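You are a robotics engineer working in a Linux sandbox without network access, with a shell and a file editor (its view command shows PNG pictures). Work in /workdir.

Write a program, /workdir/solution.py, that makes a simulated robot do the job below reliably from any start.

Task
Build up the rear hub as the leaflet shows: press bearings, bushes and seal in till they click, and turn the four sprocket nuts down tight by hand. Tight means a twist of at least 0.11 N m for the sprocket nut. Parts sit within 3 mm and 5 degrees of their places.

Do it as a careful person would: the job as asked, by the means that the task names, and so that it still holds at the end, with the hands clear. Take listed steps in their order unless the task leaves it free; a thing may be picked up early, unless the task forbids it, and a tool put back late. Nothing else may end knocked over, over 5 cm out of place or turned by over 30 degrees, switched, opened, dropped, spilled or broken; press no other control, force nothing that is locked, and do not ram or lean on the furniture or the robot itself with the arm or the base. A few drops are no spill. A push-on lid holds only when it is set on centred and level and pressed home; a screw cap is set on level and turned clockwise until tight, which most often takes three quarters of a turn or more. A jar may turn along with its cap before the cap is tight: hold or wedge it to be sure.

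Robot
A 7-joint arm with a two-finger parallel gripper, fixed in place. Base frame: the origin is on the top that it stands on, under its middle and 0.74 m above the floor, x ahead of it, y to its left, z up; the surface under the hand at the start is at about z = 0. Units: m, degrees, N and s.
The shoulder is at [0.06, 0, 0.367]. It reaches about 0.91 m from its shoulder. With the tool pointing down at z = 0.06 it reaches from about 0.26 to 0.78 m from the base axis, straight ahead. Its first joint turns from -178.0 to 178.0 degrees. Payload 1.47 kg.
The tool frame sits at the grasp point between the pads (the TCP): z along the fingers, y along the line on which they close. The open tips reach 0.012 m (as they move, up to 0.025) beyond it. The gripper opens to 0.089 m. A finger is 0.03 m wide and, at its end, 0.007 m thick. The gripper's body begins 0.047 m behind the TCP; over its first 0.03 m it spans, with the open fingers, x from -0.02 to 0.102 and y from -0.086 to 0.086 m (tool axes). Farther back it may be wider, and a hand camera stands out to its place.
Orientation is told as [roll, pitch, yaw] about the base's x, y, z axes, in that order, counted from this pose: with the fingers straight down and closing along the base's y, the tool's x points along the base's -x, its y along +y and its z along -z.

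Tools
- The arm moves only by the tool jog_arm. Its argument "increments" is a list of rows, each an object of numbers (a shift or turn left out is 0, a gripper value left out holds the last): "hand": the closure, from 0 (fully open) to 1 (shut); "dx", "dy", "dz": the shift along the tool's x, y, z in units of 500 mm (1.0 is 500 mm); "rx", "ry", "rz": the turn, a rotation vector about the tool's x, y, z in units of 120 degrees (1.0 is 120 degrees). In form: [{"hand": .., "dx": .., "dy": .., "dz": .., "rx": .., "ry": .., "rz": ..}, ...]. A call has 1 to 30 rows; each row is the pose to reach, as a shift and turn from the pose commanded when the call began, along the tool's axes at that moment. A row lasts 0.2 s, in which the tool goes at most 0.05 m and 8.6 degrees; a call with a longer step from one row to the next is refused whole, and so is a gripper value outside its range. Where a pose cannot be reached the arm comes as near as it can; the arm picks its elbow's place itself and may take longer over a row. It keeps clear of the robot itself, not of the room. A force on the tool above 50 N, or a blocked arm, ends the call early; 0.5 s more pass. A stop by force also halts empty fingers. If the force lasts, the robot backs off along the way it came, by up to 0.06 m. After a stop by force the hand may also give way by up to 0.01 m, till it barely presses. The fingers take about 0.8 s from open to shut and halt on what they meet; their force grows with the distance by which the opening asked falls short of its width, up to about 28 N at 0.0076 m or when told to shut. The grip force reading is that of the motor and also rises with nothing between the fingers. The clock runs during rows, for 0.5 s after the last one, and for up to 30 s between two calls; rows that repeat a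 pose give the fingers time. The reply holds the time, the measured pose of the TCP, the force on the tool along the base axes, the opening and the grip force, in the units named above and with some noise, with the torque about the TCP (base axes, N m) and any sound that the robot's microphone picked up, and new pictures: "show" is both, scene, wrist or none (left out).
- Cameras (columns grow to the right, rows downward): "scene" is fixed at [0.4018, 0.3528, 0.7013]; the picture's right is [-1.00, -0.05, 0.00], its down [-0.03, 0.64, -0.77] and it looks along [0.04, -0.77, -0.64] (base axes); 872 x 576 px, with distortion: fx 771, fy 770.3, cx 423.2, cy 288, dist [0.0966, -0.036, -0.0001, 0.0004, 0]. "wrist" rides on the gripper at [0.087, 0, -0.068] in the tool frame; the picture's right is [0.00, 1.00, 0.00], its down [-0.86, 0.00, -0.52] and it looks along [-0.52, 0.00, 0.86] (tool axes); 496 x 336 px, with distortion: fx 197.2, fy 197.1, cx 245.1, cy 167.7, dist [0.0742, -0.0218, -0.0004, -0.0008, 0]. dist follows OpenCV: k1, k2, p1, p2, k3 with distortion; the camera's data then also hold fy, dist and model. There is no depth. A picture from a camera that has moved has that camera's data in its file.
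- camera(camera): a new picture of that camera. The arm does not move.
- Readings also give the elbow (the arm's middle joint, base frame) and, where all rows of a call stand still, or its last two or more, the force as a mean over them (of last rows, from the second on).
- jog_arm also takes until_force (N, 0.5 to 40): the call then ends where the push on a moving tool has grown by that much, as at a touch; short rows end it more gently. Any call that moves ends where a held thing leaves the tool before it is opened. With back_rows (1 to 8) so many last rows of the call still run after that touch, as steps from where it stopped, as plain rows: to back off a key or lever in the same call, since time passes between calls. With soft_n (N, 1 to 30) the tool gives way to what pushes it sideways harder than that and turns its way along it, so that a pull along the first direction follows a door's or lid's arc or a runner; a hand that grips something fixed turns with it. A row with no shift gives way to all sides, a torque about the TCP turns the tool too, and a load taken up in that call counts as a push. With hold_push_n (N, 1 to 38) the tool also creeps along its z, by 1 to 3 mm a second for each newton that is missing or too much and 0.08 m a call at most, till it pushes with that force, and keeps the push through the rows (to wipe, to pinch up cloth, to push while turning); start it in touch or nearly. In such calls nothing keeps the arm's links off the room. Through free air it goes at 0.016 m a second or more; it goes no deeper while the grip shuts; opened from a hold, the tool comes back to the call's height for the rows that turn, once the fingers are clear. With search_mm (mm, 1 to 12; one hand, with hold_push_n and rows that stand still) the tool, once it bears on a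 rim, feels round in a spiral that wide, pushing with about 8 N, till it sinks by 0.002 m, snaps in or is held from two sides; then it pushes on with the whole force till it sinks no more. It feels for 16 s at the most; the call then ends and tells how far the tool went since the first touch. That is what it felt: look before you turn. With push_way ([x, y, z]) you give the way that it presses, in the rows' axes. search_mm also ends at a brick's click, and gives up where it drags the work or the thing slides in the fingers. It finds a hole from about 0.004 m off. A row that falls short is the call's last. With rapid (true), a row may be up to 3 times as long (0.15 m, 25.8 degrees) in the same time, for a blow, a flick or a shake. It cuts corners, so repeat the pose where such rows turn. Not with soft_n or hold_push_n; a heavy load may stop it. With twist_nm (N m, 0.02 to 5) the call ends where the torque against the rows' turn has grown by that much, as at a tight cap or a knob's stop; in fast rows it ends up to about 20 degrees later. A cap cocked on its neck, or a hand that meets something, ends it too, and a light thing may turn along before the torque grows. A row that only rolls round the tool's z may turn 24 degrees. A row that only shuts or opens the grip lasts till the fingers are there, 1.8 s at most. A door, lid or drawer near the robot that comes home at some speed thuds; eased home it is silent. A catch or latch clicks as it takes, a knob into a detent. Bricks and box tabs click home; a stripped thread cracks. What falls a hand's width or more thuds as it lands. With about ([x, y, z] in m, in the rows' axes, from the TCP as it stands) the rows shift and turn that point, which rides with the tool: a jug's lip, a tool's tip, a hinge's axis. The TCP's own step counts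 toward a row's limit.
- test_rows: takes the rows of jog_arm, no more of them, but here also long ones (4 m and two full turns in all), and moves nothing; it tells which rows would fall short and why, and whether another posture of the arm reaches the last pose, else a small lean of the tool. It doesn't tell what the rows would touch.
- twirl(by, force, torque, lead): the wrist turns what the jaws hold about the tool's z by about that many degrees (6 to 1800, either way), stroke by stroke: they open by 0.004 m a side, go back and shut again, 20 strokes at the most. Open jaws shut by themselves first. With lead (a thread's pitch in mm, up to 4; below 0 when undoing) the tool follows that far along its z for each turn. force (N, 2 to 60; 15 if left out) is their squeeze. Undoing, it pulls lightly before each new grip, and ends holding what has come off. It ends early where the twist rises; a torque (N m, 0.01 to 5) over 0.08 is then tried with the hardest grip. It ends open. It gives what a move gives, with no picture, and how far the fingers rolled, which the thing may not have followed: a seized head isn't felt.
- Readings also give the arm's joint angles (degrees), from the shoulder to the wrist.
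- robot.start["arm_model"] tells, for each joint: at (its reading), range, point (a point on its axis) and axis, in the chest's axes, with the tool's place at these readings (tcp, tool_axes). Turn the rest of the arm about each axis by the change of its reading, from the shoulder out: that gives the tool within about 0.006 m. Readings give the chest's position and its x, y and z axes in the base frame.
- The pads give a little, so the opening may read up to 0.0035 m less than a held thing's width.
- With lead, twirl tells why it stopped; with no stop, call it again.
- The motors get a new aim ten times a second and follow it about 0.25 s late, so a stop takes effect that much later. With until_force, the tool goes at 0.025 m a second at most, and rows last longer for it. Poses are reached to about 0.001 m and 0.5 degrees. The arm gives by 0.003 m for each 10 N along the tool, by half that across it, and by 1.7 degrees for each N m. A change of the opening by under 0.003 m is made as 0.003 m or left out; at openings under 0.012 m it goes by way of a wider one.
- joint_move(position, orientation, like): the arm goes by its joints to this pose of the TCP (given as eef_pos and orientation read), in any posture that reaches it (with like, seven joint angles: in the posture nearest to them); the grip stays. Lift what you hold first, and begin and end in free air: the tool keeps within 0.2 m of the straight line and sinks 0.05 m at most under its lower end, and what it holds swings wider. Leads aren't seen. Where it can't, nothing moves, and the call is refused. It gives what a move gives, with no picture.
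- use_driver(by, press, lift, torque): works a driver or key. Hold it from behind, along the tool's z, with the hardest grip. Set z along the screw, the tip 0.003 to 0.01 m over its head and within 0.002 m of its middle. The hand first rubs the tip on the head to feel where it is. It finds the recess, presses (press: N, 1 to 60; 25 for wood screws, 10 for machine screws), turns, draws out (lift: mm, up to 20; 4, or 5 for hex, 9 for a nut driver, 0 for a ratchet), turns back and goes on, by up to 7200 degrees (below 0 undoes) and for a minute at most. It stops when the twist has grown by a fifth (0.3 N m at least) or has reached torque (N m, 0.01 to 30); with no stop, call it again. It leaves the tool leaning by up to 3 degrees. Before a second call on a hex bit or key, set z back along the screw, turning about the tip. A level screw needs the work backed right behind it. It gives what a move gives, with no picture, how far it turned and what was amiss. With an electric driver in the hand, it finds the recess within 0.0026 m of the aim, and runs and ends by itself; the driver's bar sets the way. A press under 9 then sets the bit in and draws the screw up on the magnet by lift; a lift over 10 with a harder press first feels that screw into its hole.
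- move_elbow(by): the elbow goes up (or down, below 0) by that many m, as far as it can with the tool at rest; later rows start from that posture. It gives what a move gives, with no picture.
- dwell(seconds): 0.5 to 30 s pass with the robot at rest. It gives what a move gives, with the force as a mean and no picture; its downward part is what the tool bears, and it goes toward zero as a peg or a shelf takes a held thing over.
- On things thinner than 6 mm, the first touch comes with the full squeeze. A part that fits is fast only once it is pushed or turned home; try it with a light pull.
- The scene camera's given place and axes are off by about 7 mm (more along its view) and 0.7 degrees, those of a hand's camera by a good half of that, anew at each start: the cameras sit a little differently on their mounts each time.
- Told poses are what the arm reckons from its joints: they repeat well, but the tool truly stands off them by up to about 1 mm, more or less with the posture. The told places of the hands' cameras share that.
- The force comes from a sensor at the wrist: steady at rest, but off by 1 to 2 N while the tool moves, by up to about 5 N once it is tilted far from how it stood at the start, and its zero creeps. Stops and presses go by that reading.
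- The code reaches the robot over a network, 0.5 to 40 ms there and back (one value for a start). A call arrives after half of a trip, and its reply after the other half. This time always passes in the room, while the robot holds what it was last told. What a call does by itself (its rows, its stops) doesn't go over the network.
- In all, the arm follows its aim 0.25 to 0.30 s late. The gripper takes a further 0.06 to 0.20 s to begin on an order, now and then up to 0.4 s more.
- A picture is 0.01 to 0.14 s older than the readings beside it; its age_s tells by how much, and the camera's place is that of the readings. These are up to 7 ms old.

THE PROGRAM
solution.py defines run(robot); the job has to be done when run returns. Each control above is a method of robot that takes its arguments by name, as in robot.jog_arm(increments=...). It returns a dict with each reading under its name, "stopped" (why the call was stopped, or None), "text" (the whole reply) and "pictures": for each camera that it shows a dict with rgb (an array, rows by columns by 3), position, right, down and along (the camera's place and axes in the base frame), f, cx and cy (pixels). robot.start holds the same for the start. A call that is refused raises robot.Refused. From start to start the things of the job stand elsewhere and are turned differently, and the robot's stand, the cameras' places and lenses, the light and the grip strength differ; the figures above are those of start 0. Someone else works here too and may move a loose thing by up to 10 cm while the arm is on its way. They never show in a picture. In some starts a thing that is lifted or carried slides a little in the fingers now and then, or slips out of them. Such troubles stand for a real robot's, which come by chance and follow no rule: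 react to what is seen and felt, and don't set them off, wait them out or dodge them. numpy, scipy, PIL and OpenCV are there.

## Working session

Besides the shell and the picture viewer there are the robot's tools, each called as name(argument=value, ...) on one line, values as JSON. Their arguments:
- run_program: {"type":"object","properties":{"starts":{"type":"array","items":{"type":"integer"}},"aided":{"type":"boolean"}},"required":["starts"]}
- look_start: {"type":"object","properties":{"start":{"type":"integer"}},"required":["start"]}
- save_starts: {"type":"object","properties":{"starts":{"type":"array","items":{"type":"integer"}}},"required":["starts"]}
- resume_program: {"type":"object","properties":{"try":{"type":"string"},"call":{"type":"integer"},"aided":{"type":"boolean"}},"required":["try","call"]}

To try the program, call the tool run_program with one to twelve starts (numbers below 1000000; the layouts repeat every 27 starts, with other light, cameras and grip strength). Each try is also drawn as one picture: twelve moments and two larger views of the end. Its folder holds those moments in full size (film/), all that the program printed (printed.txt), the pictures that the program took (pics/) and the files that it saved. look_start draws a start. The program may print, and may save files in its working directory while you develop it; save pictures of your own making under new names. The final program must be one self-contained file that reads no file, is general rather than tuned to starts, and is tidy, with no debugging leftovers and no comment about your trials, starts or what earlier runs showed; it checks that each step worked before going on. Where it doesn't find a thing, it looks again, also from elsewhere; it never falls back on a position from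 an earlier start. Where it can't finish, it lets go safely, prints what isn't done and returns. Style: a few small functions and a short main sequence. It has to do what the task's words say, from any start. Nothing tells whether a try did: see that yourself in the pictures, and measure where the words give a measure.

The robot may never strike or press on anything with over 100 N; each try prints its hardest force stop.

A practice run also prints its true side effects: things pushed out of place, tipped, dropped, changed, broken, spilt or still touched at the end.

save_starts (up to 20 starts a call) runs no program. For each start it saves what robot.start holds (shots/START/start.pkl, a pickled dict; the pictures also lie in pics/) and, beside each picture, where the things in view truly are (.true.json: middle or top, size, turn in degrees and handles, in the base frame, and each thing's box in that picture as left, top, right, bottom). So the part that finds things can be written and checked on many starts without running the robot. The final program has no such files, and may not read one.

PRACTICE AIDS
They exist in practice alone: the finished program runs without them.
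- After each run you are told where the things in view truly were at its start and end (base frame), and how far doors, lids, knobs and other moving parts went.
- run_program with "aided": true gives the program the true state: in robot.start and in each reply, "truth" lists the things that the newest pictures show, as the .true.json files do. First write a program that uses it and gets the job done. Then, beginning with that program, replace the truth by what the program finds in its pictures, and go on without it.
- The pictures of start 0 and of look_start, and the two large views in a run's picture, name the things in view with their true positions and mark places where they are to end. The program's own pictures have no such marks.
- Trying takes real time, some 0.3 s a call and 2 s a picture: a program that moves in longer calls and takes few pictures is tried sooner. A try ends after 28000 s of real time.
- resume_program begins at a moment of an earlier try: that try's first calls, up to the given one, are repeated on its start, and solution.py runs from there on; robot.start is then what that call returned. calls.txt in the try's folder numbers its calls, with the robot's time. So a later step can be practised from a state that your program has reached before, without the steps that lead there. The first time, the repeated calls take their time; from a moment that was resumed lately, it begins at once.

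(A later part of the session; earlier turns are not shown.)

```bash
cd /workdir; cat src/28_hand.py src/30_bench.py src/35_arm.py src/40_plan.py
```

```text
# ---------------------------------------------------------------- the hand's shape

OPEN = 0.0888
CAMERA = np.array([0.087, 0, -0.068])
SIGHT = np.array([-0.517, 0, 0.856])


def tip_reach(width):
    """How far the fingertips stand out beyond the TCP at this opening."""
    return np.sqrt(0.055 ** 2 - (width / 2 - 0.0089) ** 2) - 0.030


def finger_shape(width):
    """Points on the two fingers and their links, in the tool's frame."""
    points = [(x * half, width / 2 + y * thick, tip_reach(width) - back)
              for back, half, thick in ((0, 0.015, 0.007), (0.008, 0.015, 0.007), (0.016, 0.015, 0.008),
                                        (0.026, 0.015, 0.010), (0.036, 0.016, 0.018), (0.046, 0.017, 0.029),
                                        (0.055, 0.017, 0.042), (0.07, 0.017, 0.042))
              for x in (-1, -0.5, 0, 0.5, 1) for y in (0, 0.5, 1)]
    return np.array([points, np.multiply(points, [1, -1, 1])])


def block(half_x, half_y, backs, x=0.0):
    return grid(x + np.linspace(-half_x, half_x, 4), np.linspace(-half_y, half_y, 5), -np.array(backs))


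BODY_SHAPE = np.concatenate([block(0.02, 0.038, [0.047]), block(0.03, 0.045, [0.077, 0.1]),
                             block(0.038, 0.045, [0.125, 0.15, 0.18, 0.21]), block(0.045, 0.05, [0.24, 0.28, 0.31]),
                             block(0.016, 0.016, [0.057, 0.097], x=0.088),
                             block(0.011, 0.018, [0.085, 0.106, 0.128], x=-0.049)])


# ---------------------------------------------------------------- what stands where

Drum = namedtuple('Drum', 'centre axis radius height')

STAND_LOW, STAND_HIGH = np.array([-0.14, -0.12, 0.06]), np.array([0.14, 0.22, 0.10])
SHOULDER = np.array([0.06, 0, 0])


def drum(centre, radius, low, high):
    return Drum(at_height(centre, (low + high) / 2), Z, radius, high - low)


def drum_of(part):
    return Drum(part.centre, part.axis, part.kind.radius, part.kind.height)


def drum_points(d):
    """Points on a drum's two rims."""
    across = unit(np.cross(d.axis, [0.6, 0.8, 0.1]))
    ring = d.radius * heading(np.arange(0, 360, 12))[:, :2] @ [across, np.cross(d.axis, across)]
    return np.concatenate([d.centre + end * d.height * d.axis + ring for end in (-0.5, 0.5)])


def outward(point):
    """The bearing of a point from the arm's first joint."""
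    return bearing(point - SHOULDER)


PEDESTAL, COLUMN = drum(0 * Z, 0.115, 0, 0.06), drum(SHOULDER, 0.075, 0.1, 0.38)


# The bulk of a large thing is a list of upright drums: place, radius and top.
HUB_BULK = [(CENTRE, 0.079, 0.074), (CENTRE, 0.064, 0.096), (CENTRE, 0.0125, HUB_TOP)]
MOUNTED_BULK = HUB_BULK + [(CENTRE, 0.065, 0.110), (CENTRE, 0.0295, BOSS_TOP), (CENTRE, 0.0137, BOSS_TOP),
                           *[(place, 0.004, 0.129) for place in STUDS]]
WHEEL_BULK = MOUNTED_BULK + [(CENTRE, 0.077, 0.116)]


class Piece:
    """A large thing on the board: its frame, edges and bulk; for a loose one also its kind and its middle's height."""

    def __init__(self, board, usual_spot, outline, bulk, kind=None, middle=None):
        self.outline, self.bulk, self.kind, self.middle = outline, bulk, kind, middle
        self.frame = Frame(*board.world([*usual_spot, 0])[:2], board.yaw)

    @property
    def top(self):
        return at_height(self.frame.origin, self.outline[0, :, 2].max())

    @property
    def ring(self):
        return Part(self.kind, at_height(self.frame.origin, self.middle), Z, 1)

    def drums(self):
        return [drum(self.frame.world(place), radius, BOARD_TOP, top) for place, radius, top in self.bulk]

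    def rest_at(self, centre):
        rise = centre[2] - self.middle
        self.frame, self.middle, self.outline = Frame(*centre[:2], self.frame.yaw), centre[2], self.outline + rise * Z
        self.bulk = [(place, radius, top + rise) for place, radius, top in self.bulk]


class Bench:
    """The board, the hub and the loose parts, as last seen."""

    def __init__(self, board):
        self.to_fit = list(LEAFLET)
        self.lay_out(board)

    def lay_out(self, board):
        """Takes the large things to be at their usual spots on this board, until they are seen."""
        self.board, self.parts = board, []
        self.hub = Piece(board, [0, 0.07], HUB_OUTLINE, HUB_BULK)
        self.carrier = Piece(board, [0.22, 0.075], CARRIER_OUTLINE, [(CENTRE, 0.065, 0.048), (CENTRE, 0.057, 0.068)],
                             CARRIER, 0.0325)
        self.sprocket = Piece(board, [-0.215, 0.05], SPROCKET_OUTLINE, [(CENTRE, 0.077, 0.039)], SPROCKET, 0.035)
        battens = Piece(board, [-0.215, 0.05], None, [(CENTRE, 0.082, 0.030)])
        self.pieces = [self.hub, self.carrier, self.sprocket, battens]

    def loose(self, kind):
        return [part for part in self.parts if part.kind is kind]

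    def kinds_left(self):
        return list(dict.fromkeys(self.to_fit))

    def drums(self, but=None):
        return ([d for piece in self.pieces if piece is not but for d in piece.drums()]
                + [drum_of(part) for part in self.parts if part is not but] + [PEDESTAL, COLUMN])

    def forget(self, thing):
        self.parts = [part for part in self.parts if part is not thing]
        self.pieces = [piece for piece in self.pieces if piece is not thing]

    def clearance(self, points, but=None):
        """The distance from each point to the nearest thing, leaving one out."""
        centres, axes, radii, heights = (np.array(column) for column in zip(*self.drums(but)))
        offsets = points[:, None] - centres
        along = np.einsum('pdi,di->pd', offsets, axes)
        across = np.sqrt(np.maximum(np.einsum('pdi,pdi->pd', offsets, offsets) - along ** 2, 0))
        u, v, z = self.board.local(points).T
        return np.min([np.maximum(across - radii, np.abs(along) - heights / 2).min(1), z + MM,
                       np.maximum(off_board(self.board, points), z + MM - BOARD_TOP),
                       np.maximum(STAND_LOW - points, points - STAND_HIGH).max(1),
                       np.max([0.87 * (0.175 + 0.55 * z - v), z - 0.3, np.abs(u) - 0.27], 0)], 0)

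    def free_spots(self, radius):
        """Spots on the board for a thing of this radius, the roomiest within easy reach first."""
        more = max(radius - 0.025, 0)
        spots = self.board.world(grid(steps(0.27 - more, 0.015), steps(0.045, 0.015) - 0.06 + more, [BOARD_TOP]))
        room = np.min([gap(spots, d.centre) - d.radius - 0.5 * d.height for d in self.drums()], 0) - more
        stand = np.maximum(STAND_LOW - spots, spots - STAND_HIGH)[:, :2].max(1) - more
        return spots[np.argsort(np.maximum(np.abs(gap(spots, SHOULDER) - 0.48), 0.1) - np.minimum(room, 0.05)
                                + 0.1 * np.abs(self.board.local(spots)[:, 1] + 0.07) + (np.minimum(room, stand) < 0.01))]


# ---------------------------------------------------------------- the arm

DOWN = np.diag([-1.0, 1.0, -1.0])


class Pose(namedtuple('Pose', 'p R')):
    """The TCP's place and the tool's axes."""

    def shifted(self, shift):
        return Pose(self.p + shift, self.R)

    def back(self, distance):
        return self.shifted(-distance * self.R[:, 2])

    def world(self, points):
        return points @ self.R.T + self.p

    def local(self, points):
        return (points - self.p) @ self.R


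def tool_axes(facing, tilt=0):
    """The camera's side points to this bearing, and the fingers lean that way from straight down."""
    return turn(Z, facing + 180) @ DOWN @ turn(Y, tilt)


class Arm:
    """The robot's controls in terms of poses in the base frame."""

    def __init__(self, robot, bench):
        self.robot, self.bench, self.load, self.sounds = robot, bench, None, Counter()
        model, chest = robot.start['arm_model'], np.array(robot.start['chest position'])
        self.home, self.limits = np.array(model['at']), np.array(model['range'])
        self.pivots, self.axles = np.array(model['point']) + chest, unit(np.array(model['axis']))
        self.tool = Pose(np.array(model['tcp']) + chest, np.array(model['tool_axes']).T)
        self.note(robot.start)

    def note(self, reply, aim=None):
        """Takes in the readings, and the pose that is now commanded if the call went through."""
        self.reply, self.width, self.joints = reply, reply['width'], np.array(reply['joint angles'])
        self.pose = Pose(np.array(reply['eef_pos']),
                         Rotation.from_euler('xyz', reply['orientation'], degrees=True).as_matrix() @ DOWN)
        self.aim = aim if aim and not reply['stopped'] else self.pose
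        self.sounds.update(str(reply.get('heard')).split(', '))
        if reply.get('heard'): log('HEARD', reply['heard'])  # DEBUG

    @property
    def tips(self):
        """The height of the fingertips when they point straight down."""
        return self.pose.p[2] - tip_reach(self.width)

    def forward(self, joints):
        """The tool's pose, and a point on each joint's axis and its direction."""
        whole, shift, pivots, axles = np.eye(3), np.zeros(3), [], []
        for pivot, axle, spin in zip(self.pivots, self.axles, turn(self.axles, (joints - self.home)[:, None])):
            pivots.append(whole @ pivot + shift)
            axles.append(whole @ axle)
            shift, whole = shift + whole @ (pivot - spin @ pivot), whole @ spin
        return Pose(whole @ self.tool.p + shift, whole @ self.tool.R), np.array(pivots), np.array(axles)

    def solve(self, pose):
        """Joint angles in an easy posture for this pose, or None."""
        ahead = outward(pose.back(0.15).p)
        joints = np.array([ahead, 20, 0, 115, 0, 45, wrap(ahead - bearing(pose.R[:, 1]) - 90)])
        ease = np.array([1, 1, 0.3, 1, 0.8, 1, 1])
        for _ in range(30):
            now, pivots, axles = self.forward(joints)
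            error = np.r_[pose.p - now.p, 0.3 * Rotation.from_matrix(pose.R @ now.R.T).as_rotvec()]
            if error @ error < 1e-7:
                easy = 30 < joints[3] < 176 and np.all(np.abs(joints[[2, 4, 6]]) < [45, 115, 165])
                return joints if easy else None
            slopes = np.r_[np.cross(axles, now.p - pivots).T, 0.3 * axles.T] * ease
            step = slopes.T @ np.linalg.solve(slopes @ slopes.T + (1e-5 + 0.1 * error @ error) * np.eye(6), error)
            joints = np.clip(joints + np.degrees(ease * step), *(self.limits + [3, -3]).T)
        return None

    def room(self, joints, hand, but=None):
        """The least clearance of the forearm, the gripper's body and these points of the hand."""
        pose, pivots, _ = self.forward(joints)
        forearm = np.r_[np.linspace(pivots[3], pivots[5], 6), np.linspace(pivots[5], pose.back(0.27).p, 3)]
        points = np.concatenate([forearm, pose.world(BODY_SHAPE), pose.world(hand)])
        margins = np.repeat([0.055, 0.004, 0], [len(forearm), len(BODY_SHAPE), len(hand)])
        return (self.bench.clearance(points, but) - margins).min()

    def hand(self):
        return np.concatenate([*finger_shape(self.width), *([] if self.load is None else [self.load])])

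    def fits(self, pose, hand, margin, but=None):
        """Whether the arm reaches this pose with so much room."""
        if self.bench.clearance(pose.world(hand), but).min() < margin:
            return False
        joints = self.solve(pose)
        return joints is not None and self.room(joints, hand, but) >= margin - 0.001

    def raised(self, pose, height):
        """A reachable pose over this one, at least so high."""
        inward = heading(outward(pose.p)) * np.sign(0.45 - gap(pose.p, SHOULDER))
        above = (pose.shifted(max(height - pose.p[2], 0) * Z + pull * inward) for pull in np.arange(0, 0.13, 0.02))
        return next((p for p in above if self.solve(p) is not None), None)

    def is_clear(self, route, margin):
        """Whether there is so much room all along a route, except just where it begins and ends."""
        hand = self.hand()
        path = np.concatenate([np.linspace(start, end, int(np.abs(end - start).max() / 3) + 6)
                               for start, end in zip(route, route[1:])])
        rooms = np.array([self.room(joints, hand) for joints in path])
        leeway = [rooms[end] - 0.002 + 0.001 * np.abs(path - path[end]).max(1) for end in (0, -1)]
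        return np.all(rooms >= np.minimum(margin, np.minimum(*leeway)))

    def travel(self, goal):
        """Goes to a pose by the joints, as high on the way as it takes to pass everything."""
        ahead = outward(goal.p)
        detour = Pose(SHOULDER + 0.42 * heading(ahead) + 0.24 * Z, tool_axes(ahead))
        for by_way_of, margin, height in product(([], [detour]), (0.02, 0.005), (0, 0.12, 0.16, 0.2, 0.25, 0.32)):
            up, down = ([self.raised(end, height)] if end.p[2] < height - 0.01 else [] for end in (self.pose, goal))
            stops = up + by_way_of + down + [goal]
            route = [None if stop is None else self.solve(stop) for stop in stops]
            if all(joints is not None for joints in route) and self.is_clear([self.joints] + route, margin):
                try:
                    for stop, joints in zip(stops, route):
                        self.swing(stop, joints)
                    return
                except self.robot.Refused as refusal:
                    log('refused', refusal, stop.p, joints)  # DEBUG
                    continue
        raise Lost('there is no clear way for the arm')

    def swing(self, pose, joints):
        angles = Rotation.from_matrix(pose.R @ DOWN).as_euler('xyz', degrees=True)
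        self.note(self.robot.joint_move(position=pose.p.tolist(), orientation=angles.tolist(), like=joints.tolist()),
                  pose)
        if np.abs(self.joints - joints).max() > 8 or self.reply['stopped']: log('posture', joints, self.joints, self.reply['stopped'])  # DEBUG
        self.check_load()
        if np.linalg.norm(self.pose.p - pose.p) > 0.02:
            raise Lost('the arm was stopped on its way')

    def move(self, pose, step=0.025, **options):
        """Goes straight to a nearby pose; tells how far short of it the tool stopped."""
        shift = self.aim.local(pose.p)
        spin = Rotation.from_matrix(self.aim.R.T @ pose.R).as_rotvec(degrees=True)
        count = int(min(30, 1 + max(np.linalg.norm(shift) / step, np.linalg.norm(spin) / 8)))
        rows = [dict(zip(('dx', 'dy', 'dz', 'rx', 'ry', 'rz'), (np.r_[shift / 0.5, spin / 120] * share).tolist()))
                for share in np.arange(1, count + 1) / count]
        self.note(self.robot.jog_arm(increments=rows, **options), pose)
        if self.reply['stopped'] and not options: log('stopped', self.reply['stopped'])  # DEBUG
        self.check_load()
        return np.linalg.norm(pose.p - self.pose.p)

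    def feel(self, pose, force, step=0.005):
        """Goes gently toward a pose till the tool meets this force."""
        return self.move(pose, step, until_force=force)

    def search(self, force, reach):
        """Feels round for the hole under what is held, and pushes it in."""
        self.note(self.robot.jog_arm(increments=[{}] * 2, hold_push_n=force, search_mm=reach / MM,
                                     push_way=(-self.pose.R[2]).tolist()))
        self.check_load()

    def grip(self, width):
        self.load = None
        self.note(self.robot.jog_arm(increments=[{'hand': float(np.clip(1 - width / OPEN, 0, 1))}] * 2), self.aim)

    def hold(self, points):
        """Notes that the fingers now carry the thing that these points (tool frame) lie on."""
        self.load, self.held_width, self.held_force = points, self.width, self.reply['finger_force']

    def check_load(self):
        if self.load is not None and (self.width < 0.6 * self.held_width or 'left the tool' in str(self.reply['stopped'])
                                      or self.reply['finger_force'] < 0.4 * self.held_force):
            log('lost load', self.width, self.reply['finger_force'], self.pose.p, self.reply['text'][-300:])  # DEBUG
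            self.load = None
            raise Lost('the part slipped in the fingers')

    def lift(self, height):
        """Lifts what is held straight up, after sliding it out from under the robot's stand if need be."""
        hand, start = self.hand(), self.pose.shifted(0.009 * Z)
        slides = [0 * Z] + [far * heading(way) for far in (0.02, 0.04, 0.06, 0.08, 0.1) for way in range(0, 360, 20)]
        floor = min(0.004, self.bench.clearance(start.world(hand)).min() - 0.001)

        def is_free(slide):
            path = np.r_[np.linspace(0 * Z, slide, 5), np.linspace(slide, slide + height * Z, 8)]
            return all(self.bench.clearance(start.world(hand) + shift).min() > floor for shift in path)

        slide = next(filter(is_free, slides), 0 * Z)
        if slide.any():
            self.move(start)
            self.move(start.shifted(slide), step=0.012)
        self.move(self.raised(start.shifted(slide), start.p[2] + height) or start.shifted(slide + height * Z), step=0.012)


# ---------------------------------------------------------------- choosing grasps

# A grasp, the opening before it, and the tilt at which to stand the part down (None: it can go straight in).
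Grasp = namedtuple('Grasp', 'pose width opening set_tilt')
TILTS = np.arange(-35, 61, 5)
HOVER = 0.06
NOT_UPRIGHT = 13    # the least cost of a grasp from which a part can only be laid on its side


def fingers(grasp):
    return np.concatenate([*finger_shape(grasp.width), *finger_shape(grasp.opening)])


def first_that_fits(arm, grasps, thing, hover=HOVER):
    """The first grasp that the arm can come to; roomy ones are preferred to the next few."""
    reach = {}

    def can_reach(pose):
        key = tuple(pose.R.round(2).flat) + tuple((pose.p / 0.01).round())
        if key not in reach:
            reach[key] = arm.solve(pose) is not None and arm.solve(pose.back(hover)) is not None
        return reach[key]

    found = []
    for cost, grasp in sorted(grasps, key=lambda entry: entry[0]):
        if found and cost > min(total for total, _ in found):
            break
        hand = fingers(grasp)
        points = grasp.pose.world(hand)
        room = arm.bench.clearance(points, thing).min()
        way_in = (grasp.pose.back(share * hover) for share in (0, 0.3, 0.6, 1))
        if room > 0.0015 and can_reach(grasp.pose) and all(arm.fits(pose, hand, 0.0015, thing) for pose in way_in):
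            aside = arm.bench.clearance(points + 0.004 * Z, thing).min()
            found.append((cost + 1.5 * ramp(aside, 0.005, 0.0015), grasp))
    if not found:
        raise Lost('the fingers cannot get at the part')
    return min(found, key=lambda entry: entry[0])[1]


def covered_length(line, behind_tip, aside):
    """How much of a line of contact (tool frame) lies well on the pads when its middle is placed so."""
    across_tip, across_side = np.abs(unit(line)[[0, 2]])
    share = np.linspace(-0.475, 0.475, 20)
    x, back = aside + share * line[0], behind_tip - share * line[2]
    on_pad = (np.abs(x) < 0.015 - 0.003 * across_side) & (back > 0.0025 * across_tip) & (back < 0.028)
    return on_pad.mean() * np.linalg.norm(line)


def tipping_angle(kind):
    return np.degrees(np.arctan2(kind.radius, kind.height / 2))


def set_down_cost(held, width):
    """The best tilt of the tool to set a held part down at, upright or else lying, and its cost."""
    kind, angles = held.kind, np.radians(TILTS)
    up = np.c_[np.sin(angles), 0 * angles, -np.cos(angles)]
    lean = np.arccos((up @ held.axis).clip(-1, 1))
    bottom = up @ held.centre - kind.radius * np.sin(lean) - kind.height / 2 * np.abs(np.cos(lean))
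    drop = np.maximum(bottom + 0.015 * np.abs(up[:, 0]) - tip_reach(width) * up[:, 2] + MM, 0)
    lean = np.degrees(lean)
    cost = np.where(lean < 0.6 * tipping_angle(kind), 4 + (lean / 15) ** 2, NOT_UPRIGHT + np.abs(90 - lean) / 3)
    cost += drop / 0.002 + np.abs(TILTS - 5) / 50
    return TILTS[cost.argmin()], cost.min()


def small_part_grasps(part):
    """Grasps with their costs: the upright ones that suit the hub come first."""
    kind, ahead = part.kind, outward(part.centre)
    if stands(part):
        facings, tilts = ahead + steps(150, 15), [0, 10, 20, 30, 40, 50, 60, -15, -30]
    else:
        facings, tilts = bearing(part.axis) + np.arange(0, 360, 15), TILTS
    for facing, tilt in product(facings, tilts):
        axes = tool_axes(facing, tilt)
        axis = part.axis @ axes
        by_faces = abs(axis[1]) > 0.99
        if abs(axis[1]) > 0.14 and not by_faces:
            continue
        width, line = (kind.height, 2 * kind.radius * Z) if by_faces else (2 * kind.radius, kind.height * axis)
        effort = abs(wrap(facing - ahead)) / 150 + abs(tilt) / 50 + 20 * abs(axis[1]) * (not by_faces)
        nominal = kind.hold - kind.height / 2
        holds = product(steps(0.012, 0.003), [nominal, -0.006, -0.003, 0, 0.0015, 0.003, 0.0045, 0.006, 0.009, 0.012])
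        for aside, depth in holds:
            length = covered_length(line, depth, aside)
            if length < min(0.3 * kind.height, 0.008):
                continue
            centre = np.array([aside, 0, tip_reach(width) - depth])
            if axis[2] < -0.999 and tilt == 0 and aside == 0 and depth == nominal:
                set_tilt, cost = None, 0
            else:
                set_tilt, cost = set_down_cost(part._replace(centre=centre, axis=axis), width)
                cost += abs(aside) / 0.012 + 3 * ramp(length, min(kind.height, 0.014), 0)
            pose = Pose(part.centre - axes @ centre, axes)
            yield cost + effort, Grasp(pose, width, width + 0.013, set_tilt)
            yield cost + effort + 1, Grasp(pose, width, width + 0.007, set_tilt)


def carrier_grasps(piece):
    """By the boss, closing between the studs; the tool leans out where it is far."""
    frame = piece.frame
    for quarter, skew, tilt in product(range(4), (0, -12, 12), (0, 6, 12, 18, 24)):
        facing = frame.yaw + 90 * quarter + skew
        axes, aside = tool_axes(facing, tilt), -0.006 * ramp(tilt, 0, 18)
        corner = 0.0497 + (0.015 + aside) * np.sin(np.radians(tilt))
        pose = Pose(at_height(frame.origin, corner) - axes @ [aside, 0, tip_reach(0.058)], axes)
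        cost = tilt / 6 + abs(skew) / 12 + abs(wrap(facing - outward(frame.origin))) / 90
        yield cost, Grasp(pose, 0.058, 0.07, tilt)


def sprocket_grasps(piece):
    """By the wall, with one finger in the hole."""
    frame, depth = piece.frame, min(0.0025, piece.middle - BOARD_TOP - 0.0008)
    for side, way, tilt in product(range(0, 360, 15), (-90, 90), (0, 20, -20, 40, -40)):
        wall, facing = frame.world(0.0505 * heading(side) + piece.middle * Z), frame.yaw + side + way
        pose = Pose(wall, tool_axes(facing, tilt)).back(tip_reach(0.05) - depth - 0.004 * abs(tilt) / 20)
        cost = 20 * abs(gap(wall, SHOULDER) - 0.45) + abs(wrap(side, 90)) / 45 + abs(wrap(facing - outward(wall))) / 200
        yield cost + abs(tilt) / 8, Grasp(pose, 0.05, 0.062, tilt)


def leaning_grasps(grasps, level, part):
    """The grasps of a level ring, for the ring as it leans."""
    lean = turn(lean_of(part), 1)
    for cost, grasp in grasps:
        pose = Pose(part.centre + lean @ (grasp.pose.p - level.centre), lean @ grasp.pose.R)
        yield cost + 15 * (1 + pose.R[2, 2]), grasp._replace(pose=pose)


def viewpoints(target, side, distance):
    """Poses from which the wrist camera shows a target, those that see it from this side first."""
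    options = []
    for swing, tilt in product(steps(150, 30), range(-30, 61, 10)):
        axes = tool_axes(outward(target) + swing, tilt)
        for up, right in product((0, 12, 24), (0, -20, 20)):
            ray = axes @ unit(turn(Y, up) @ SIGHT + np.tan(np.radians(right)) * Y)
            miss = np.degrees(np.arccos(np.clip(-ray @ unit(side), -1, 1)))
            cost = miss + abs(swing) / 10 + abs(up - 6) / 3 + abs(right) / 3 + abs(tilt - 10) / 10
            options.append((cost, Pose(target - distance * ray - axes @ CAMERA, axes)))
    return [pose for _, pose in sorted(options, key=lambda option: option[0])]
```

```bash
cd /workdir; cat src/45_eyes.py
```

```text
# ---------------------------------------------------------------- looking

def look_alikes(kind, kinds):
    return [other for other in kinds if other is kind or {other.look, kind.look} <= {'black', 'steel'}]


class Eyes:
    """Takes pictures with the wrist camera and keeps the bench up to date."""

    def __init__(self, arm):
        self.arm, self.bench, self.mount = arm, arm.bench, np.zeros(6)

    def view(self):
        """A picture from where the hand is, less what the hand and its load cover."""
        arm = self.arm
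        reply = arm.robot.camera(camera='wrist')
        TRUTH[0] = reply.get('truth') or []; keep(reply['pictures']['wrist'], arm)  # DEBUG
        view = View(reply['pictures']['wrist'], self.mount)
        shapes = [finger[i:i + 30] for finger in finger_shape(arm.width) for i in range(0, len(finger) - 15, 15)]
        shapes += [block(0.03, 0.045, [0.045, 0.06])] + ([] if arm.load is None else [arm.load])
        view.blank(covered(view, [arm.pose.world(shape) for shape in shapes]))
        return view

    def evidence(self, view, known=()):
        """What a picture shows beside the large things and these known parts."""
        drums = [d for piece in self.bench.pieces for d in piece.drums()] + [drum(0.02 * (X + Y), 0.135, 0, 0.06)]
        shapes = [drum_points(d) for d in drums] + [grid(*np.c_[STAND_LOW, STAND_HIGH])]
        board, hidden = self.bench.board, covered(view, shapes) | (view.shown == 0)
        evidence = Evidence(view, board, look_maps(view, board, hidden), hidden)
        if known:
            evidence.forget(covered(view, [drum_points(drum_of(part)) for part in known], 0))
        return evidence

    def look(self, target, side=Z, distance=0.24, but=None):
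        """A picture of a spot, from as near to this side as the arm can get a clear sight."""
        arm, hand = self.arm, self.arm.hand()
        for pose in viewpoints(target, side, distance):
            sight = np.linspace(pose.world(CAMERA), target, 12)[:-2]
            if self.bench.clearance(sight, but).min() > 0.005 and arm.fits(pose, hand, 0.03):
                arm.travel(pose)
                return self.view()
        raise Lost('the camera cannot be brought to a spot')

    def look_round(self, target, ways, distance, but):
        """Pictures of a spot from several sides."""
        views = []
        for way in ways:
            with suppress(Lost):
                views.append(self.look(target, Z + 0.65 * heading(outward(target) + way), distance, but))
        return views

    def scan(self, row):
        """Pictures all along the board, at this distance from its middle line."""
        targets = self.bench.board.world(grid(np.linspace(-0.3, 0.36, 6), [row], [BOARD_TOP]))
        views = []
        for target in sorted(targets, key=lambda t: gap(t, min(targets[[0, -1]], key=partial(gap, self.arm.pose.p)))):
            with suppress(Lost):
                views.append(self.look(target, Z + 0.25 * heading(outward(target)), 0.26))
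        return views

    def first_sight_of_hub(self):
        hub = self.bench.hub
        for shift in (0, 0.08, -0.08):
            target = hub.top + shift * self.bench.board.axes[:, 0]
            view = self.look(target, Z + 0.6 * heading(outward(target)), 0.23, hub)
            match, frame, mount = find_hub_roughly(view, target)
            log('hub roughly', match, frame.pose, mount)  # DEBUG
            if match > 0.45:
                hub.frame, self.mount = frame, mount
                return view
        raise Trouble('the hub is not in sight')

    def get_bearings(self):
        """Calibrates the wrist camera on the hub and the board, and finds everything."""
        bench, hub = self.bench, self.bench.hub
        self.arm.grip(0)
        hub_views = [self.first_sight_of_hub()]
        for swing in (110, -110):
            axes = tool_axes(outward(hub.top) + swing)
            self.arm.travel(Pose(hub.top - axes @ (CAMERA + 0.16 * SIGHT), axes))
            hub_views.append(self.view())
        views = self.scan(FRONT_ROW)
        frame, board, self.mount = calibrate(hub_views, views, hub.frame, bench.board, self.mount)
        log('calibrated', frame.pose, board.pose, self.mount)  # DEBUG
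        bench.lay_out(board)
        bench.hub.frame = frame
        self.locate(bench.sprocket)
        self.locate(bench.carrier)
        self.take_stock(views)

    def take_stock(self, views):
        """Finds the loose small parts in these pictures; those seen before are taken to be the same way up."""
        bench = self.bench
        spots = bench.board.world(grid(steps(0.48, 0.003), steps(0.24, 0.003) - 0.08, [0]))
        spots = spots[np.maximum(STAND_LOW - spots, spots - STAND_HIGH)[:, :2].max(1) > 0]
        found, known = find_parts([self.evidence(view) for view in views], bench.kinds_left(), spots), bench.parts
        tops = [tumbled_top(bench.board, part) for part in found]
        moves = np.array([[gap(new.centre, old.centre) + 9 * (new.kind != old.kind) for old in known] for new in found])
        for i, j in zip(*linear_sum_assignment(np.sqrt(moves.reshape(len(found), len(known))))):
            if moves[i, j] < 0.6:
                tops[i] = known[j].clue + found[i].centre - known[j].centre
        bench.parts = [with_top(part, top) for part, top in zip(found, tops)]
        for part in self.bench.parts: log('  ', brief(part))  # DEBUG

    def survey(self, *rows):
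        self.arm.grip(0)
        self.take_stock([view for row in rows for view in self.scan(row)])

    def confirm(self, piece):
        """Whether a picture from here shows a large thing about where it was; notes its exact place."""
        frame = piece.frame
        match, found = find_outline([self.view()], piece.outline, frame.origin, 0.01, frame.yaw + steps(6, 3))
        log('confirm', pname(piece), match, (found.pose - frame.pose) * [1e3, 1e3, 1], 'yaw', found.yaw, true_near(found.origin, pname(piece)))  # DEBUG
        if match > GOOD_MATCH:
            piece.frame = found
        return match > GOOD_MATCH

    def locate(self, piece):
        """Whether a large thing stands level near where it was, seen from several sides if need be; notes its place."""
        frame, ahead = piece.frame, outward(piece.top)
        for lean, way in ((0.3, 0), (0.5, 90), (0.5, -90), (0.5, 180)):
            with suppress(Lost):
                view = self.look(piece.top, Z + lean * heading(ahead + way), 0.21, piece)
                match, found = find_outline([view], piece.outline, frame.origin, 0.12, frame.yaw + steps(45, 5))
                log('locate', pname(piece), match, (found.pose - frame.pose) * [1e3, 1e3, 1], 'yaw', found.yaw, true_near(found.origin, pname(piece)))  # DEBUG
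                if match > GOOD_MATCH:
                    piece.frame = found
                    return True
        return False

    def refit(self, part, views):
        """The part as these pictures show it, or None where they do not; notes it on the bench."""
        self.bench.forget(part)
        evidence = [self.evidence(view, self.bench.parts) for view in views]
        seen = fit_part(evidence, look_alikes(part.kind, self.bench.kinds_left()), part.centre)
        if seen:
            seen = with_top(centred(seen, views[-1]) if stands(seen) else seen, part.clue)
        log('refit', len(views), brief(seen), seen and ((seen.centre - part.centre) * 1e3).round(1), true_near((seen or part).centre))  # DEBUG
        self.bench.parts.append(seen or part)
        return seen

    def find_fallen(self, kind, target, distance, spots):
        """A part at any lean, seen from all round, less the hub's own small features; also gives the pictures."""
        board, hub = self.bench.board, self.bench.hub
        self.arm.grip(0)
        views = self.look_round(target, (0, 100, -100, 180), distance, hub)
        if len(views) < 2:
            raise Lost('the camera cannot be brought round a spot')
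        features = [drum_points(drum(hub.frame.world(place), radius, top - 0.013, top))
                    for place, radius, top in hub.bulk if radius < 0.015]
        evidence = []
        for view in views:
            hidden = covered(view, features, 1) | ~covered(view, [spots], round(kind.height / 2 / MM))
            evidence.append(Evidence(view, board, plain_maps(view, board), hidden | (view.shown == 0)))
        part = fit_freely(evidence, kind, spots)
        log('fallen', brief(part), true_near(part.centre))  # DEBUG
        return part, views

    def search_hub(self, kind):
        """Looks for a small part that has dropped on the hub."""
        hub, reach = self.bench.hub, steps(0.072, 0.004)
        spots = grid(reach, reach, steps(0.02, 0.004))
        part, _ = self.find_fallen(kind, hub.top, 0.2, hub.top + spots[gap(spots, CENTRE) < 0.07])
        if part.score > 0.33 and gap(part.centre, hub.top) < 0.08 and part.centre[2] > HUB_TOP - 0.015:
            self.bench.parts.append(with_top(part, Z))

    def search_board(self, piece):
        """Looks for the carrier or the sprocket, however it has come to lie."""
        bench, kind = self.bench, piece.kind
        spots = bench.board.world(grid(steps(0.32, 0.01), steps(0.15, 0.01), steps(0.06, 0.01) + 0.08))
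        target = (piece.top + bench.hub.top) / 2
        for distance in (0.32, 0.27):
            bench.parts = [part for part in bench.parts if part.kind is not kind]
            part, views = self.find_fallen(kind, target, distance, spots)
            target = part.centre
        part, yaw = fit_edges(views, piece.outline - piece.middle * Z, with_top(part, Z))
        log('edges', brief(part), 'yaw', yaw, true_near(part.centre, pname(piece)))  # DEBUG
        if part.score < 0.3:
            raise Lost(f'the {kind.name} is not in sight')
        piece.frame = Frame(*part.centre[:2], yaw)
        bench.parts.append(part)
        return part
```

```bash
cd /workdir; cat src/50_skills.py src/60_main.py
```

```text
# ---------------------------------------------------------------- handling

SEAL_GRIP = 0.040    # the seal is only lightly squeezed, so that it stays round
SLOW = 0.0005        # a row so short that a touch tilts nothing in the fingers
NUT_TORQUE = 0.18
NUT_GRIP = 0.1213    # fingertips this high hold a nut all the way down, and clear the carrier's boss


def is_on_hub(part):
    return part.centre[2] > 0.07


class Hand:
    """Picks things up and sets them down."""

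    def __init__(self, arm, eyes):
        self.arm, self.eyes, self.bench = arm, eyes, arm.bench
        self.taken = self.grasp = None    # the part in the fingers, as it stood, and how it was taken
        self.misses = []                  # poses at which the fingers failed to take hold
        self.chosen = []                  # places that the hand has gone to for a part

    def best_grasp(self, grasps, thing, hover=HOVER):
        def missed(pose):
            return any(gap(pose.p, miss.p) < 0.02 and np.abs(pose.R - miss.R).max() < 0.3 for miss in self.misses)
        return first_that_fits(self.arm, [(cost + 12 * missed(g.pose), g) for cost, g in grasps], thing, hover)

    def effort(self, part):
        return (abs(gap(part.centre, SHOULDER) - 0.48) + (part.axis[2] < 0.999) + 0.3 * ramp(part.score, 0.6, 0.2)
                + 0.7 * sum(gap(part.centre, place) < 0.01 for place in self.chosen) - 9 * is_on_hub(part))

    def choose(self, kind):
        """The handiest loose part of a kind; while one is missing, looks over the whole board and then on the hub."""
        for search in (partial(self.eyes.survey, FRONT_ROW, BACK_ROW), partial(self.eyes.search_hub, kind)):
            if len(self.bench.loose(kind)) < self.bench.to_fit.count(kind):
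                search()
        if not self.bench.loose(kind):
            raise Lost(f'no {kind.name} is in sight')
        part = min(self.bench.loose(kind), key=self.effort)
        self.chosen.append(part.centre)
        return part

    def approach(self, part):
        """Brings the open hand over a part and looks again; gives the part as seen and its grasp."""
        kind, views = part.kind, []
        if not stands(part):
            views = self.eyes.look_round(part.centre, (60, -60), 0.18, part)
            part = self.eyes.refit(part, views)
        for _ in range(3):
            if part is None or part.kind != kind:
                break
            grasp = self.best_grasp(small_part_grasps(part), part)
            log('grasp', grasp.pose.local(part.centre), 'facing', wrap(bearing(grasp.pose.R[:, 1]) + 90 - outward(part.centre)), 'tilt', np.degrees(np.arcsin(grasp.pose.R[2, 0])), grasp.opening, grasp.set_tilt)  # DEBUG
            self.arm.grip(grasp.opening)
            self.arm.travel(grasp.pose.back(HOVER))
            views.append(self.eyes.view())
            planned, part = part, self.eyes.refit(part, views[-1:])
            if part and len(views) > 1 and gap(part.centre, planned.centre) < 0.008:
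                part = self.eyes.refit(part, views)
            if part and part.kind == kind and is_alike(part, planned):
                return part, grasp._replace(pose=grasp.pose.shifted(part.centre - planned.centre))
            if not part or part.kind != kind:
                self.misses.append(grasp.pose)
        raise Lost(f'the {kind.name} is not where it was')

    def close_on(self, grasp, kind):
        """Goes in from the hover and shuts the fingers; backs off unless they hold the right width."""
        arm = self.arm
        short = arm.feel(grasp.pose, 5)
        if short < 0.003:
            arm.grip(SEAL_GRIP if kind is SEAL else 0)
        log('closed', 'short', short, 'w', arm.width, arm.reply['finger_force'], arm.reply['force'])  # DEBUG
        if short < 0.003 and -0.007 < arm.width - grasp.width < 0.003 and arm.reply['finger_force'] > 2:
            return True
        self.misses.append(grasp.pose)
        arm.grip(grasp.opening)
        arm.move(grasp.pose.back(HOVER))
        return False

    def lift(self, part, grasp):
        self.taken, self.grasp = part, grasp._replace(pose=self.arm.pose)
        self.bench.forget(part)
        self.note_load()
        self.arm.lift(0.04)

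    def note_load(self):
        self.arm.hold(self.grasp.pose.local(drum_points(drum_of(self.taken))))

    def take(self, part, grasp):
        if not self.close_on(grasp, part.kind):
            raise Lost(f'the fingers missed the {part.kind.name}')
        self.lift(part, grasp)

    def top_with(self, axes):
        """Where the held part's top points when the tool has these axes."""
        return axes @ (self.taken.axis @ self.grasp.pose.R)

    def release(self, width):
        self.taken = None
        self.arm.grip(width)

    def retrieve(self, part, grasps):
        """Takes a part from where it has fallen and sets it on the board."""
        grasp = self.best_grasp(grasps, part)
        log('retrieve', grasp.pose.local(part.centre), 'tool', grasp.pose.R[:, 2], grasp.opening, grasp.set_tilt)  # DEBUG
        self.arm.grip(grasp.opening)
        self.arm.travel(grasp.pose.back(HOVER))
        self.take(part, grasp)
        return self.stand_down()

    def fetch(self, part):
        """Picks up a small part, upright and held so that it can go straight in."""
        if is_on_hub(part):
            part = self.retrieve(part, small_part_grasps(part))
        for _ in range(6):
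            self.take(*self.approach(part))
            if self.grasp.set_tilt is None:
                return
            part = self.stand_down()
        raise Lost(f'the {part.kind.name} will not stand upright')

    def set_downs(self, opening):
        """The ways to set the held part on the board: the tool's pose, and the part at rest."""
        arm, kind = self.arm, self.taken.kind
        hand = np.concatenate([*finger_shape(arm.width), *finger_shape(opening)])
        for spot, swing in product(self.bench.free_spots(kind.radius)[:40], (0, 45, -45, 90, -90)):
            axes = tool_axes(outward(spot) + swing, self.grasp.set_tilt or 0)
            lowest = (np.r_[arm.load, hand] @ axes[2]).min()
            pose = Pose(at_height(spot - axes @ arm.load.mean(0), BOARD_TOP - lowest), axes)
            if arm.fits(pose.shifted(0.01 * Z), hand, 0.009) and arm.solve(pose.back(0.04)) is not None:
                top = self.top_with(axes)
                upright = abs(top[2]) > np.cos(np.radians(tipping_angle(kind)))
                centre = spot + (kind.height / 2 if upright else kind.radius) * Z
                yield pose, Part(kind, centre, unit(top * (Z if upright else X + Y)), 1, top)

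    def can_be_righted(self, part):
        with suppress(Lost):
            return stands(part) or self.best_grasp([g for g in small_part_grasps(part) if g[0] < NOT_UPRIGHT], part)
        return False

    def stand_down(self):
        """Sets the held part down on a free spot of the board; gives the part as it then stands."""
        arm = self.arm
        opening = max(arm.width, self.grasp.width) + 0.01
        handy = (way for way in islice(self.set_downs(opening), 15) if self.can_be_righted(way[1]))
        pose, part = next(chain(handy, self.set_downs(opening)), (None, None))
        if not part:
            raise Lost('there is no free spot on the board')
        arm.travel(pose.shifted(0.025 * Z))
        short = arm.feel(pose.shifted(-0.008 * Z), 3)
        log('stood down', brief(part), 'short', short - 0.008, 'w', arm.width)  # DEBUG
        self.bench.parts.append(part)
        self.release(opening)
        arm.move(arm.pose.back(0.04), step=0.012)
        return part

    def settle(self, piece, grasps):
        """Finds the carrier or the sprocket after a mishap, and lays it flat on the board if it is not."""
        self.bench.forget(piece)
        part = self.eyes.search_board(piece)
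        height = min(piece.middle, BOARD_TOP + piece.kind.height / 2, key=lambda z: abs(z - part.centre[2]))
        if not stands(part) or abs(height - part.centre[2]) > 0.003:
            part = self.retrieve(part, leaning_grasps(grasps(piece), piece.ring, part))
            height = part.centre[2]
        piece.rest_at(at_height(part.centre, height))
        self.bench.forget(part)
        self.bench.pieces.append(piece)
        self.eyes.locate(piece)

    def fetch_piece(self, piece, grasps):
        """Picks up the carrier or the sprocket; gives the hand's pose in the piece's frame."""
        arm = self.arm
        for _ in range(4):
            grasp, before = self.best_grasp(grasps(piece), piece, 0.05), piece.frame
            arm.grip(grasp.opening)
            arm.travel(grasp.pose.back(0.05))
            if not self.eyes.confirm(piece):
                if not self.eyes.locate(piece):
                    break
            elif gap(piece.frame.origin, before.origin) < 0.003:
                if self.close_on(grasp._replace(pose=piece.frame.carry(before.relate(grasp.pose))), piece.kind):
                    self.bench.forget(piece)
                    self.lift(piece.ring, grasp)
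                    return piece.frame.relate(self.grasp.pose)
        self.bench.forget(piece)
        raise Lost(f'the {piece.kind.name} is not where it was')

    def let_go(self):
        """Sets down what is still between the fingers, or notes what has dropped; tells whether it set a part down."""
        arm = self.arm
        if self.taken and arm.load is None:
            arm.grip(0)
            log('shut', arm.width, arm.reply['finger_force'])  # DEBUG
            if arm.width > 0.003:
                self.note_load()
        if arm.load is not None:
            arm.lift(0.03)
            return bool(self.stand_down())
        if self.taken:
            self.bench.parts.append(self.taken._replace(clue=self.top_with(arm.pose.R)))
        self.taken = None
        return False

    def recover(self):
        if not self.let_go() and self.bench.to_fit[0] not in (CARRIER, SPROCKET):
            self.eyes.survey(FRONT_ROW)


class Fitter:
    """Builds up the hub."""

    def __init__(self, hand):
        self.hand, self.arm, self.eyes, self.bench = hand, hand.arm, hand.eyes, hand.bench
        self.sag = 0.0      # how much too high the arm reckons itself at the hub
        self.clicked = 0    # the number of parts that have been pressed in
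        self.faults = []

    @property
    def hub(self):
        return self.bench.hub

    @property
    def tips(self):
        return self.arm.tips - self.sag

    @property
    def top(self):
        return max(top for _, _, top in self.hub.bulk)

    def over(self, place, height, width=None):
        """The upright pose that puts the fingertips at this height over a place on the hub."""
        p = at_height(self.hub.frame.world(place), height + self.sag + tip_reach(width or self.arm.width))
        return Pose(p, tool_axes(outward(self.hub.top)))

    def check_hub(self):
        """Goes over the hub and makes sure of where it stands."""
        hang = 0 if self.arm.load is None else self.arm.load[:, 2].max() - tip_reach(self.arm.width)
        for _ in range(3):
            above = self.over(CENTRE, self.top + max(hang + 0.015, 0.035))
            self.arm.travel(above.shifted(-0.035 * above.R[:, 0]))
            if self.eyes.confirm(self.hub):
                return
            self.eyes.locate(self.hub)
        raise Lost('the hub is not where it was')

    def sink(self, height, force, step):
        """Feels straight down toward a height of the fingertips; tells how far over it they stop."""
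        self.arm.feel(self.arm.aim.shifted((height - self.tips) * Z), force, step)
        return self.tips - height

    def rise(self):
        """Takes the empty fingers straight up, clear of the hub."""
        self.arm.move(self.arm.aim.shifted(max(self.top + 0.009 - self.tips, 0) * Z))

    def touch(self, place, height, width=0.0):
        """Sets the fingertips lightly on a place of the hub; tells how far over this height they bear."""
        self.rise()
        self.arm.grip(width)
        self.arm.move(self.over(place, self.top + 0.009))
        self.sink(height - 0.004, 3, 2 * SLOW)
        log('touch', 'off', (self.tips - height) * 1e3, said(self.arm.reply))  # DEBUG
        return self.tips - height

    def press(self, force):
        self.sink(self.tips - 0.02, force, 0.002)
        log('press', force, self.tips, said(self.arm.reply))  # DEBUG

    def insert(self, kind, place, rim, depth):
        """Brings a part to the hole at a place on the hub and sets it in, unless it has dropped straight into it."""
        part = self.hand.choose(kind)
        is_in = gap(part.centre, self.hub.frame.world(place)) < 0.003 and part.centre[2] < rim + kind.height / 2 - MM
        if is_in:
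            self.bench.forget(part)
            self.arm.grip(2 * kind.radius + 0.008)
        else:
            self.hand.fetch(part)
        self.check_hub()
        self.arm.move(self.over(place, self.tips))
        if not is_in:
            self.set_in(kind, rim, depth)

    def set_in(self, kind, rim, depth):
        """Feels the held part so deep into the hole under it, and lets go."""
        arm, at_rim, leeway = self.arm, rim + kind.height - kind.hold, 0.0018
        self.sink(at_rim + 0.003, 4, 0.005)
        self.sink(at_rim - 0.003, 2, SLOW)
        log('lowered', kind.name, 'sunk', (at_rim - self.tips) * 1e3, said(arm.reply))  # DEBUG
        if self.tips < at_rim - 0.001:
            self.sink(at_rim - depth - 0.002, 3, max(depth / 12, SLOW))
            log('  on, short', (self.tips - at_rim + depth) * 1e3, said(arm.reply))  # DEBUG
        if self.tips > at_rim - depth + 0.0008:
            was = arm.pose.p  # DEBUG
            arm.search(3, 0.004)
            log('  searched, short', (self.tips - at_rim + depth) * 1e3, (arm.pose.p - was)[:2] * 1e3, said(arm.reply))  # DEBUG
            if 'sank' in str(arm.reply['stopped']):
                leeway = 0.005    # it is in, but may have slid down in the fingers
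        if not -0.0018 < self.tips - at_rim + depth < leeway:
            raise Lost(f'the {kind.name} does not go in')
        self.hand.release(max(arm.width, 2 * kind.radius) + 0.008)

    def take_out(self, kind, place, rim):
        """Lifts out a part that has jammed in its hole, if it still stands out of it."""
        width = 2 * kind.radius
        self.rise()
        self.arm.grip(width + 0.014)
        grasp = Grasp(self.over(place, rim + 0.001, width), width, width + 0.014, 0)
        if self.hand.close_on(grasp, kind):
            self.hand.lift(Part(kind, at_height(self.arm.pose.p, rim + 0.002), Z, 1), grasp)
            raise Lost(f'the {kind.name} went in askew')

    def nudge_down(self, kind, place, rim, top):
        """Sets the fingertips on a part in its hole, and brings it down to near this height."""
        width = 0.02 if kind is SEAL else 0
        if self.touch(place, top, width) > 0.004:
            self.press(6)
        if self.tips > top + 0.004:
            self.take_out(kind, place, rim)
            self.touch(place, top, width)

    def press_in(self, kind, place, rim, top):
        """Sets a part into its hole and presses it till it clicks; its top is then at this height."""
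        self.insert(kind, place, rim, kind.height - kind.hold)
        snaps = self.arm.sounds['snap']
        self.nudge_down(kind, place, rim, top)
        self.hub.bulk = self.hub.bulk + [(place, kind.radius, top)]
        for force in (34, 38, 40):
            self.press(force)
            if self.arm.sounds['snap'] > snaps:
                self.clicked += 1
                return self.rise()
        if abs(self.tips - top) > 0.002:
            raise Trouble(f'the {kind.name} does not go home')
        self.faults.append(f'a {kind.name} is in, but did not click')
        self.rise()

    def all_hold(self):
        """Whether the parts that were pressed in still hold; a bush that has popped is pressed anew by its stud."""
        for place in [*STUDS, *STUDS]:
            if self.arm.sounds['snap'] - self.arm.sounds['pop'] >= self.clicked:
                return True
            self.touch(place, STUD_TOP)
            self.press(38)
            self.rise()
        return False

    def mount(self, piece, grasps, middle, entry):
        """Puts the carrier or the sprocket on, its middle at this height; its pins or studs meet earlier by entry."""
        arm, name = self.arm, piece.kind.name
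        if piece not in self.bench.pieces:
            self.hand.settle(piece, grasps)
        arm.grip(0.06)
        self.check_hub()
        grip = self.hand.fetch_piece(piece, grasps).shifted((middle - piece.middle + self.sag) * Z)
        x, y, yaw = self.hub.frame.pose
        poses = [Frame(x, y, yaw + quarter).carry(grip) for quarter in range(0, 360, 90)]
        poses = [pose for pose in poses if all(arm.solve(pose.shifted(z * Z)) is not None for z in (0, entry + 0.025))]
        if not poses:
            raise Lost('the hub is out of reach')
        seat = min(poses, key=lambda pose: np.abs(arm.solve(pose)[[2, 4, 6]]).sum())
        arm.travel(seat.shifted((entry + 0.025) * Z))
        self.eyes.view()  # DEBUG
        for twist in (0, 1.2, -1.2):
            arm.feel(Pose(seat.p + (entry + 0.004) * Z, turn(Z, twist) @ seat.R), 4)
            arm.feel(arm.aim.shifted(-0.011 * Z), 2.5, SLOW)
            log('entered', name, (arm.pose.p - seat.p) * 1e3, said(arm.reply))  # DEBUG
            if arm.pose.p[2] > seat.p[2] + entry - 0.004:
                arm.search(4, 0.004)
                log('searched', (arm.pose.p - seat.p) * 1e3, said(arm.reply))  # DEBUG
            if arm.pose.p[2] < seat.p[2] + entry - 0.004:
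                arm.feel(Pose(at_height(arm.pose.p, seat.p[2] - 0.002), arm.aim.R), 5, 2 * SLOW)
                log('mounted', name, (arm.pose.p - seat.p) * 1e3, said(arm.reply))  # DEBUG
                return self.hand.release(arm.width + 0.009)
        raise Lost(f'the {name} does not go on')

    def press_flat(self, name, height):
        """Feels a face between the studs, and presses where it is above this height, till two sides in a row are down."""
        was_down = False
        for side in (0, 180, 90, 270, 0, 180):
            is_down = self.touch(0.054 * heading(side), height) < 0.0017
            if is_down and was_down:
                return self.rise()
            if not is_down:
                self.press(15)
            was_down = is_down
        raise Trouble(f'the {name} does not lie flat')

    def fit_tube(self):
        self.check_hub()
        self.sag += self.touch(0.026 * X, HUB_TOP)
        self.rise()
        self.insert(TUBE, CENTRE, BORE_TOP, BORE_TOP + TUBE.height - TUBE.hold - HUB_TOP)
        self.rise()

    def fit_carrier(self):
        self.mount(self.bench.carrier, carrier_grasps, CARRIER_TOP - CARRIER.height / 2 - MM, 0.014)
        self.hub.outline, self.hub.bulk = MOUNTED_OUTLINE, MOUNTED_BULK
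        self.press_flat('carrier', CARRIER_TOP)
        self.all_hold()

    def fit_sprocket(self):
        self.mount(self.bench.sprocket, sprocket_grasps, BOSS_TOP + 0.0025, 0.009)
        self.hub.outline, self.hub.bulk = WHEEL_OUTLINE, WHEEL_BULK
        self.press_flat('sprocket', SPROCKET_TOP)

    def tighten(self):
        """Turns the nut between the fingers till the twist rises with the fingers clear of the carrier's boss."""
        arm, stud = self.arm, self.arm.pose.p
        for _ in range(8):
            upright = tool_axes(bearing(arm.pose.R[:, 0]))
            arm.feel(Pose(at_height(stud, arm.pose.p[2] + NUT_GRIP - self.tips), upright), 4, 0.002)
            log('regrip', self.tips, arm.width, said(arm.reply))  # DEBUG
            arm.note(arm.robot.twirl(by=760, torque=NUT_TORQUE, lead=0.01))
            log('twirl', self.tips, (arm.pose.p - stud)[:2] * 1e3, arm.reply['force'], said(arm.reply))  # DEBUG
            if 'torque' in str(arm.reply['stopped']) and self.tips > BOSS_TOP + 0.0003:
                return True
            arm.grip(2 * NUT.radius + 0.009)
        return False

    def fit_nut(self, place):
        self.insert(NUT, place, STUD_TOP, 0.0038)
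        self.hub.outline = self.hub.outline[:, gap(self.hub.outline[0], place) > 0.01]
        if QUICK: self.hub.bulk = self.hub.bulk + [(place, 0.0098, 0.135)]; return self.rise()  # DEBUG
        tight = self.tighten()
        is_down = abs(self.touch(place, SPROCKET_TOP + NUT.height, 0.009)) < 0.002
        self.rise()
        if not (tight and is_down):
            raise Lost('a sprocket nut is not tight')
        self.hub.bulk = self.hub.bulk + [(place, 0.0098, STUD_TOP)]

    def fit_collar(self):
        if not self.all_hold():
            self.faults.append('a pressed part has come loose')
        self.insert(COLLAR, CENTRE, BOSS_TOP, BOSS_TOP - BLUE_TOP)
        self.hub.bulk = self.hub.bulk + [(CENTRE, 0.015, 0.137)]
        self.nudge_down(COLLAR, CENTRE, BOSS_TOP, COLLAR_TOP)
        self.press(10)
        if abs(self.tips - COLLAR_TOP) > 0.002:
            self.faults.append('the axle collar is not home')
        self.rise()

    def steps(self):
        """One for each part of the leaflet."""
        return [self.fit_tube,
                partial(self.press_in, ORANGE, CENTRE, HUB_TOP, HUB_TOP),
                *[partial(self.press_in, BUSH, place, HUB_TOP, BUSH_TOP) for place in POCKETS],
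                self.fit_carrier,
                partial(self.press_in, BLUE, CENTRE, BOSS_TOP, BLUE_TOP),
                partial(self.press_in, SEAL, CENTRE, BOSS_TOP, BOSS_TOP),
                self.fit_sprocket,
                *[partial(self.fit_nut, place) for place in STUDS],
                self.fit_collar]


# ---------------------------------------------------------------- the job

def see_board(robot):
    """The board's frame from the scene camera; the arm draws back if it is in the way. None if it is not found."""
    picture = robot.start['pictures']['scene']
    for _ in range(3):
        board = find_board(View(picture))
        if board:
            return board
        picture = robot.jog_arm(increments=[{'dz': -0.05}, {'dz': -0.1}], show='scene')['pictures']['scene']
    return None


def persist(step, hand):
    """Runs a step, anew after each mishap."""
    for attempt in range(8):
        try:
            if attempt:
                hand.recover()
            return step()
        except (Lost, hand.arm.robot.Refused) as mishap:
            print('Trying again:', mishap)
            log('AGAIN', mishap)  # DEBUG
    raise Trouble('too many mishaps')


def run(robot):
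    robot = Counted(robot)  # DEBUG
    if RESUME: globals()["see_board"] = lambda r: Frame(0, 0, 0)  # DEBUG
    board = see_board(robot)
    if not board:
        return print('The parts board is not in sight. Nothing is done.')
    bench = Bench(board)
    arm = Arm(robot, bench)
    CLOCK[0] = arm  # DEBUG
    eyes = Eyes(arm)
    hand = Hand(arm, eyes)
    fitter = Fitter(hand)
    if RESUME: resumed(fitter)  # DEBUG
    if TRIAL: return TRIAL(fitter)  # DEBUG
    try:
        persist(eyes.get_bearings, hand)
        for step in fitter.steps():
            checkpoint(fitter)  # DEBUG
            persist(step, hand)
            del bench.to_fit[0]
    except Trouble as trouble:
        print(f'Stopped: {trouble}.')
        with suppress(Trouble, robot.Refused):
            hand.let_go()
    arm.move(arm.pose.shifted(0.05 * Z))
    left = fitter.faults + [kind.name for kind in bench.to_fit]
    print('Not done: ' + ', '.join(left) if left else 'The hub is built.')
```

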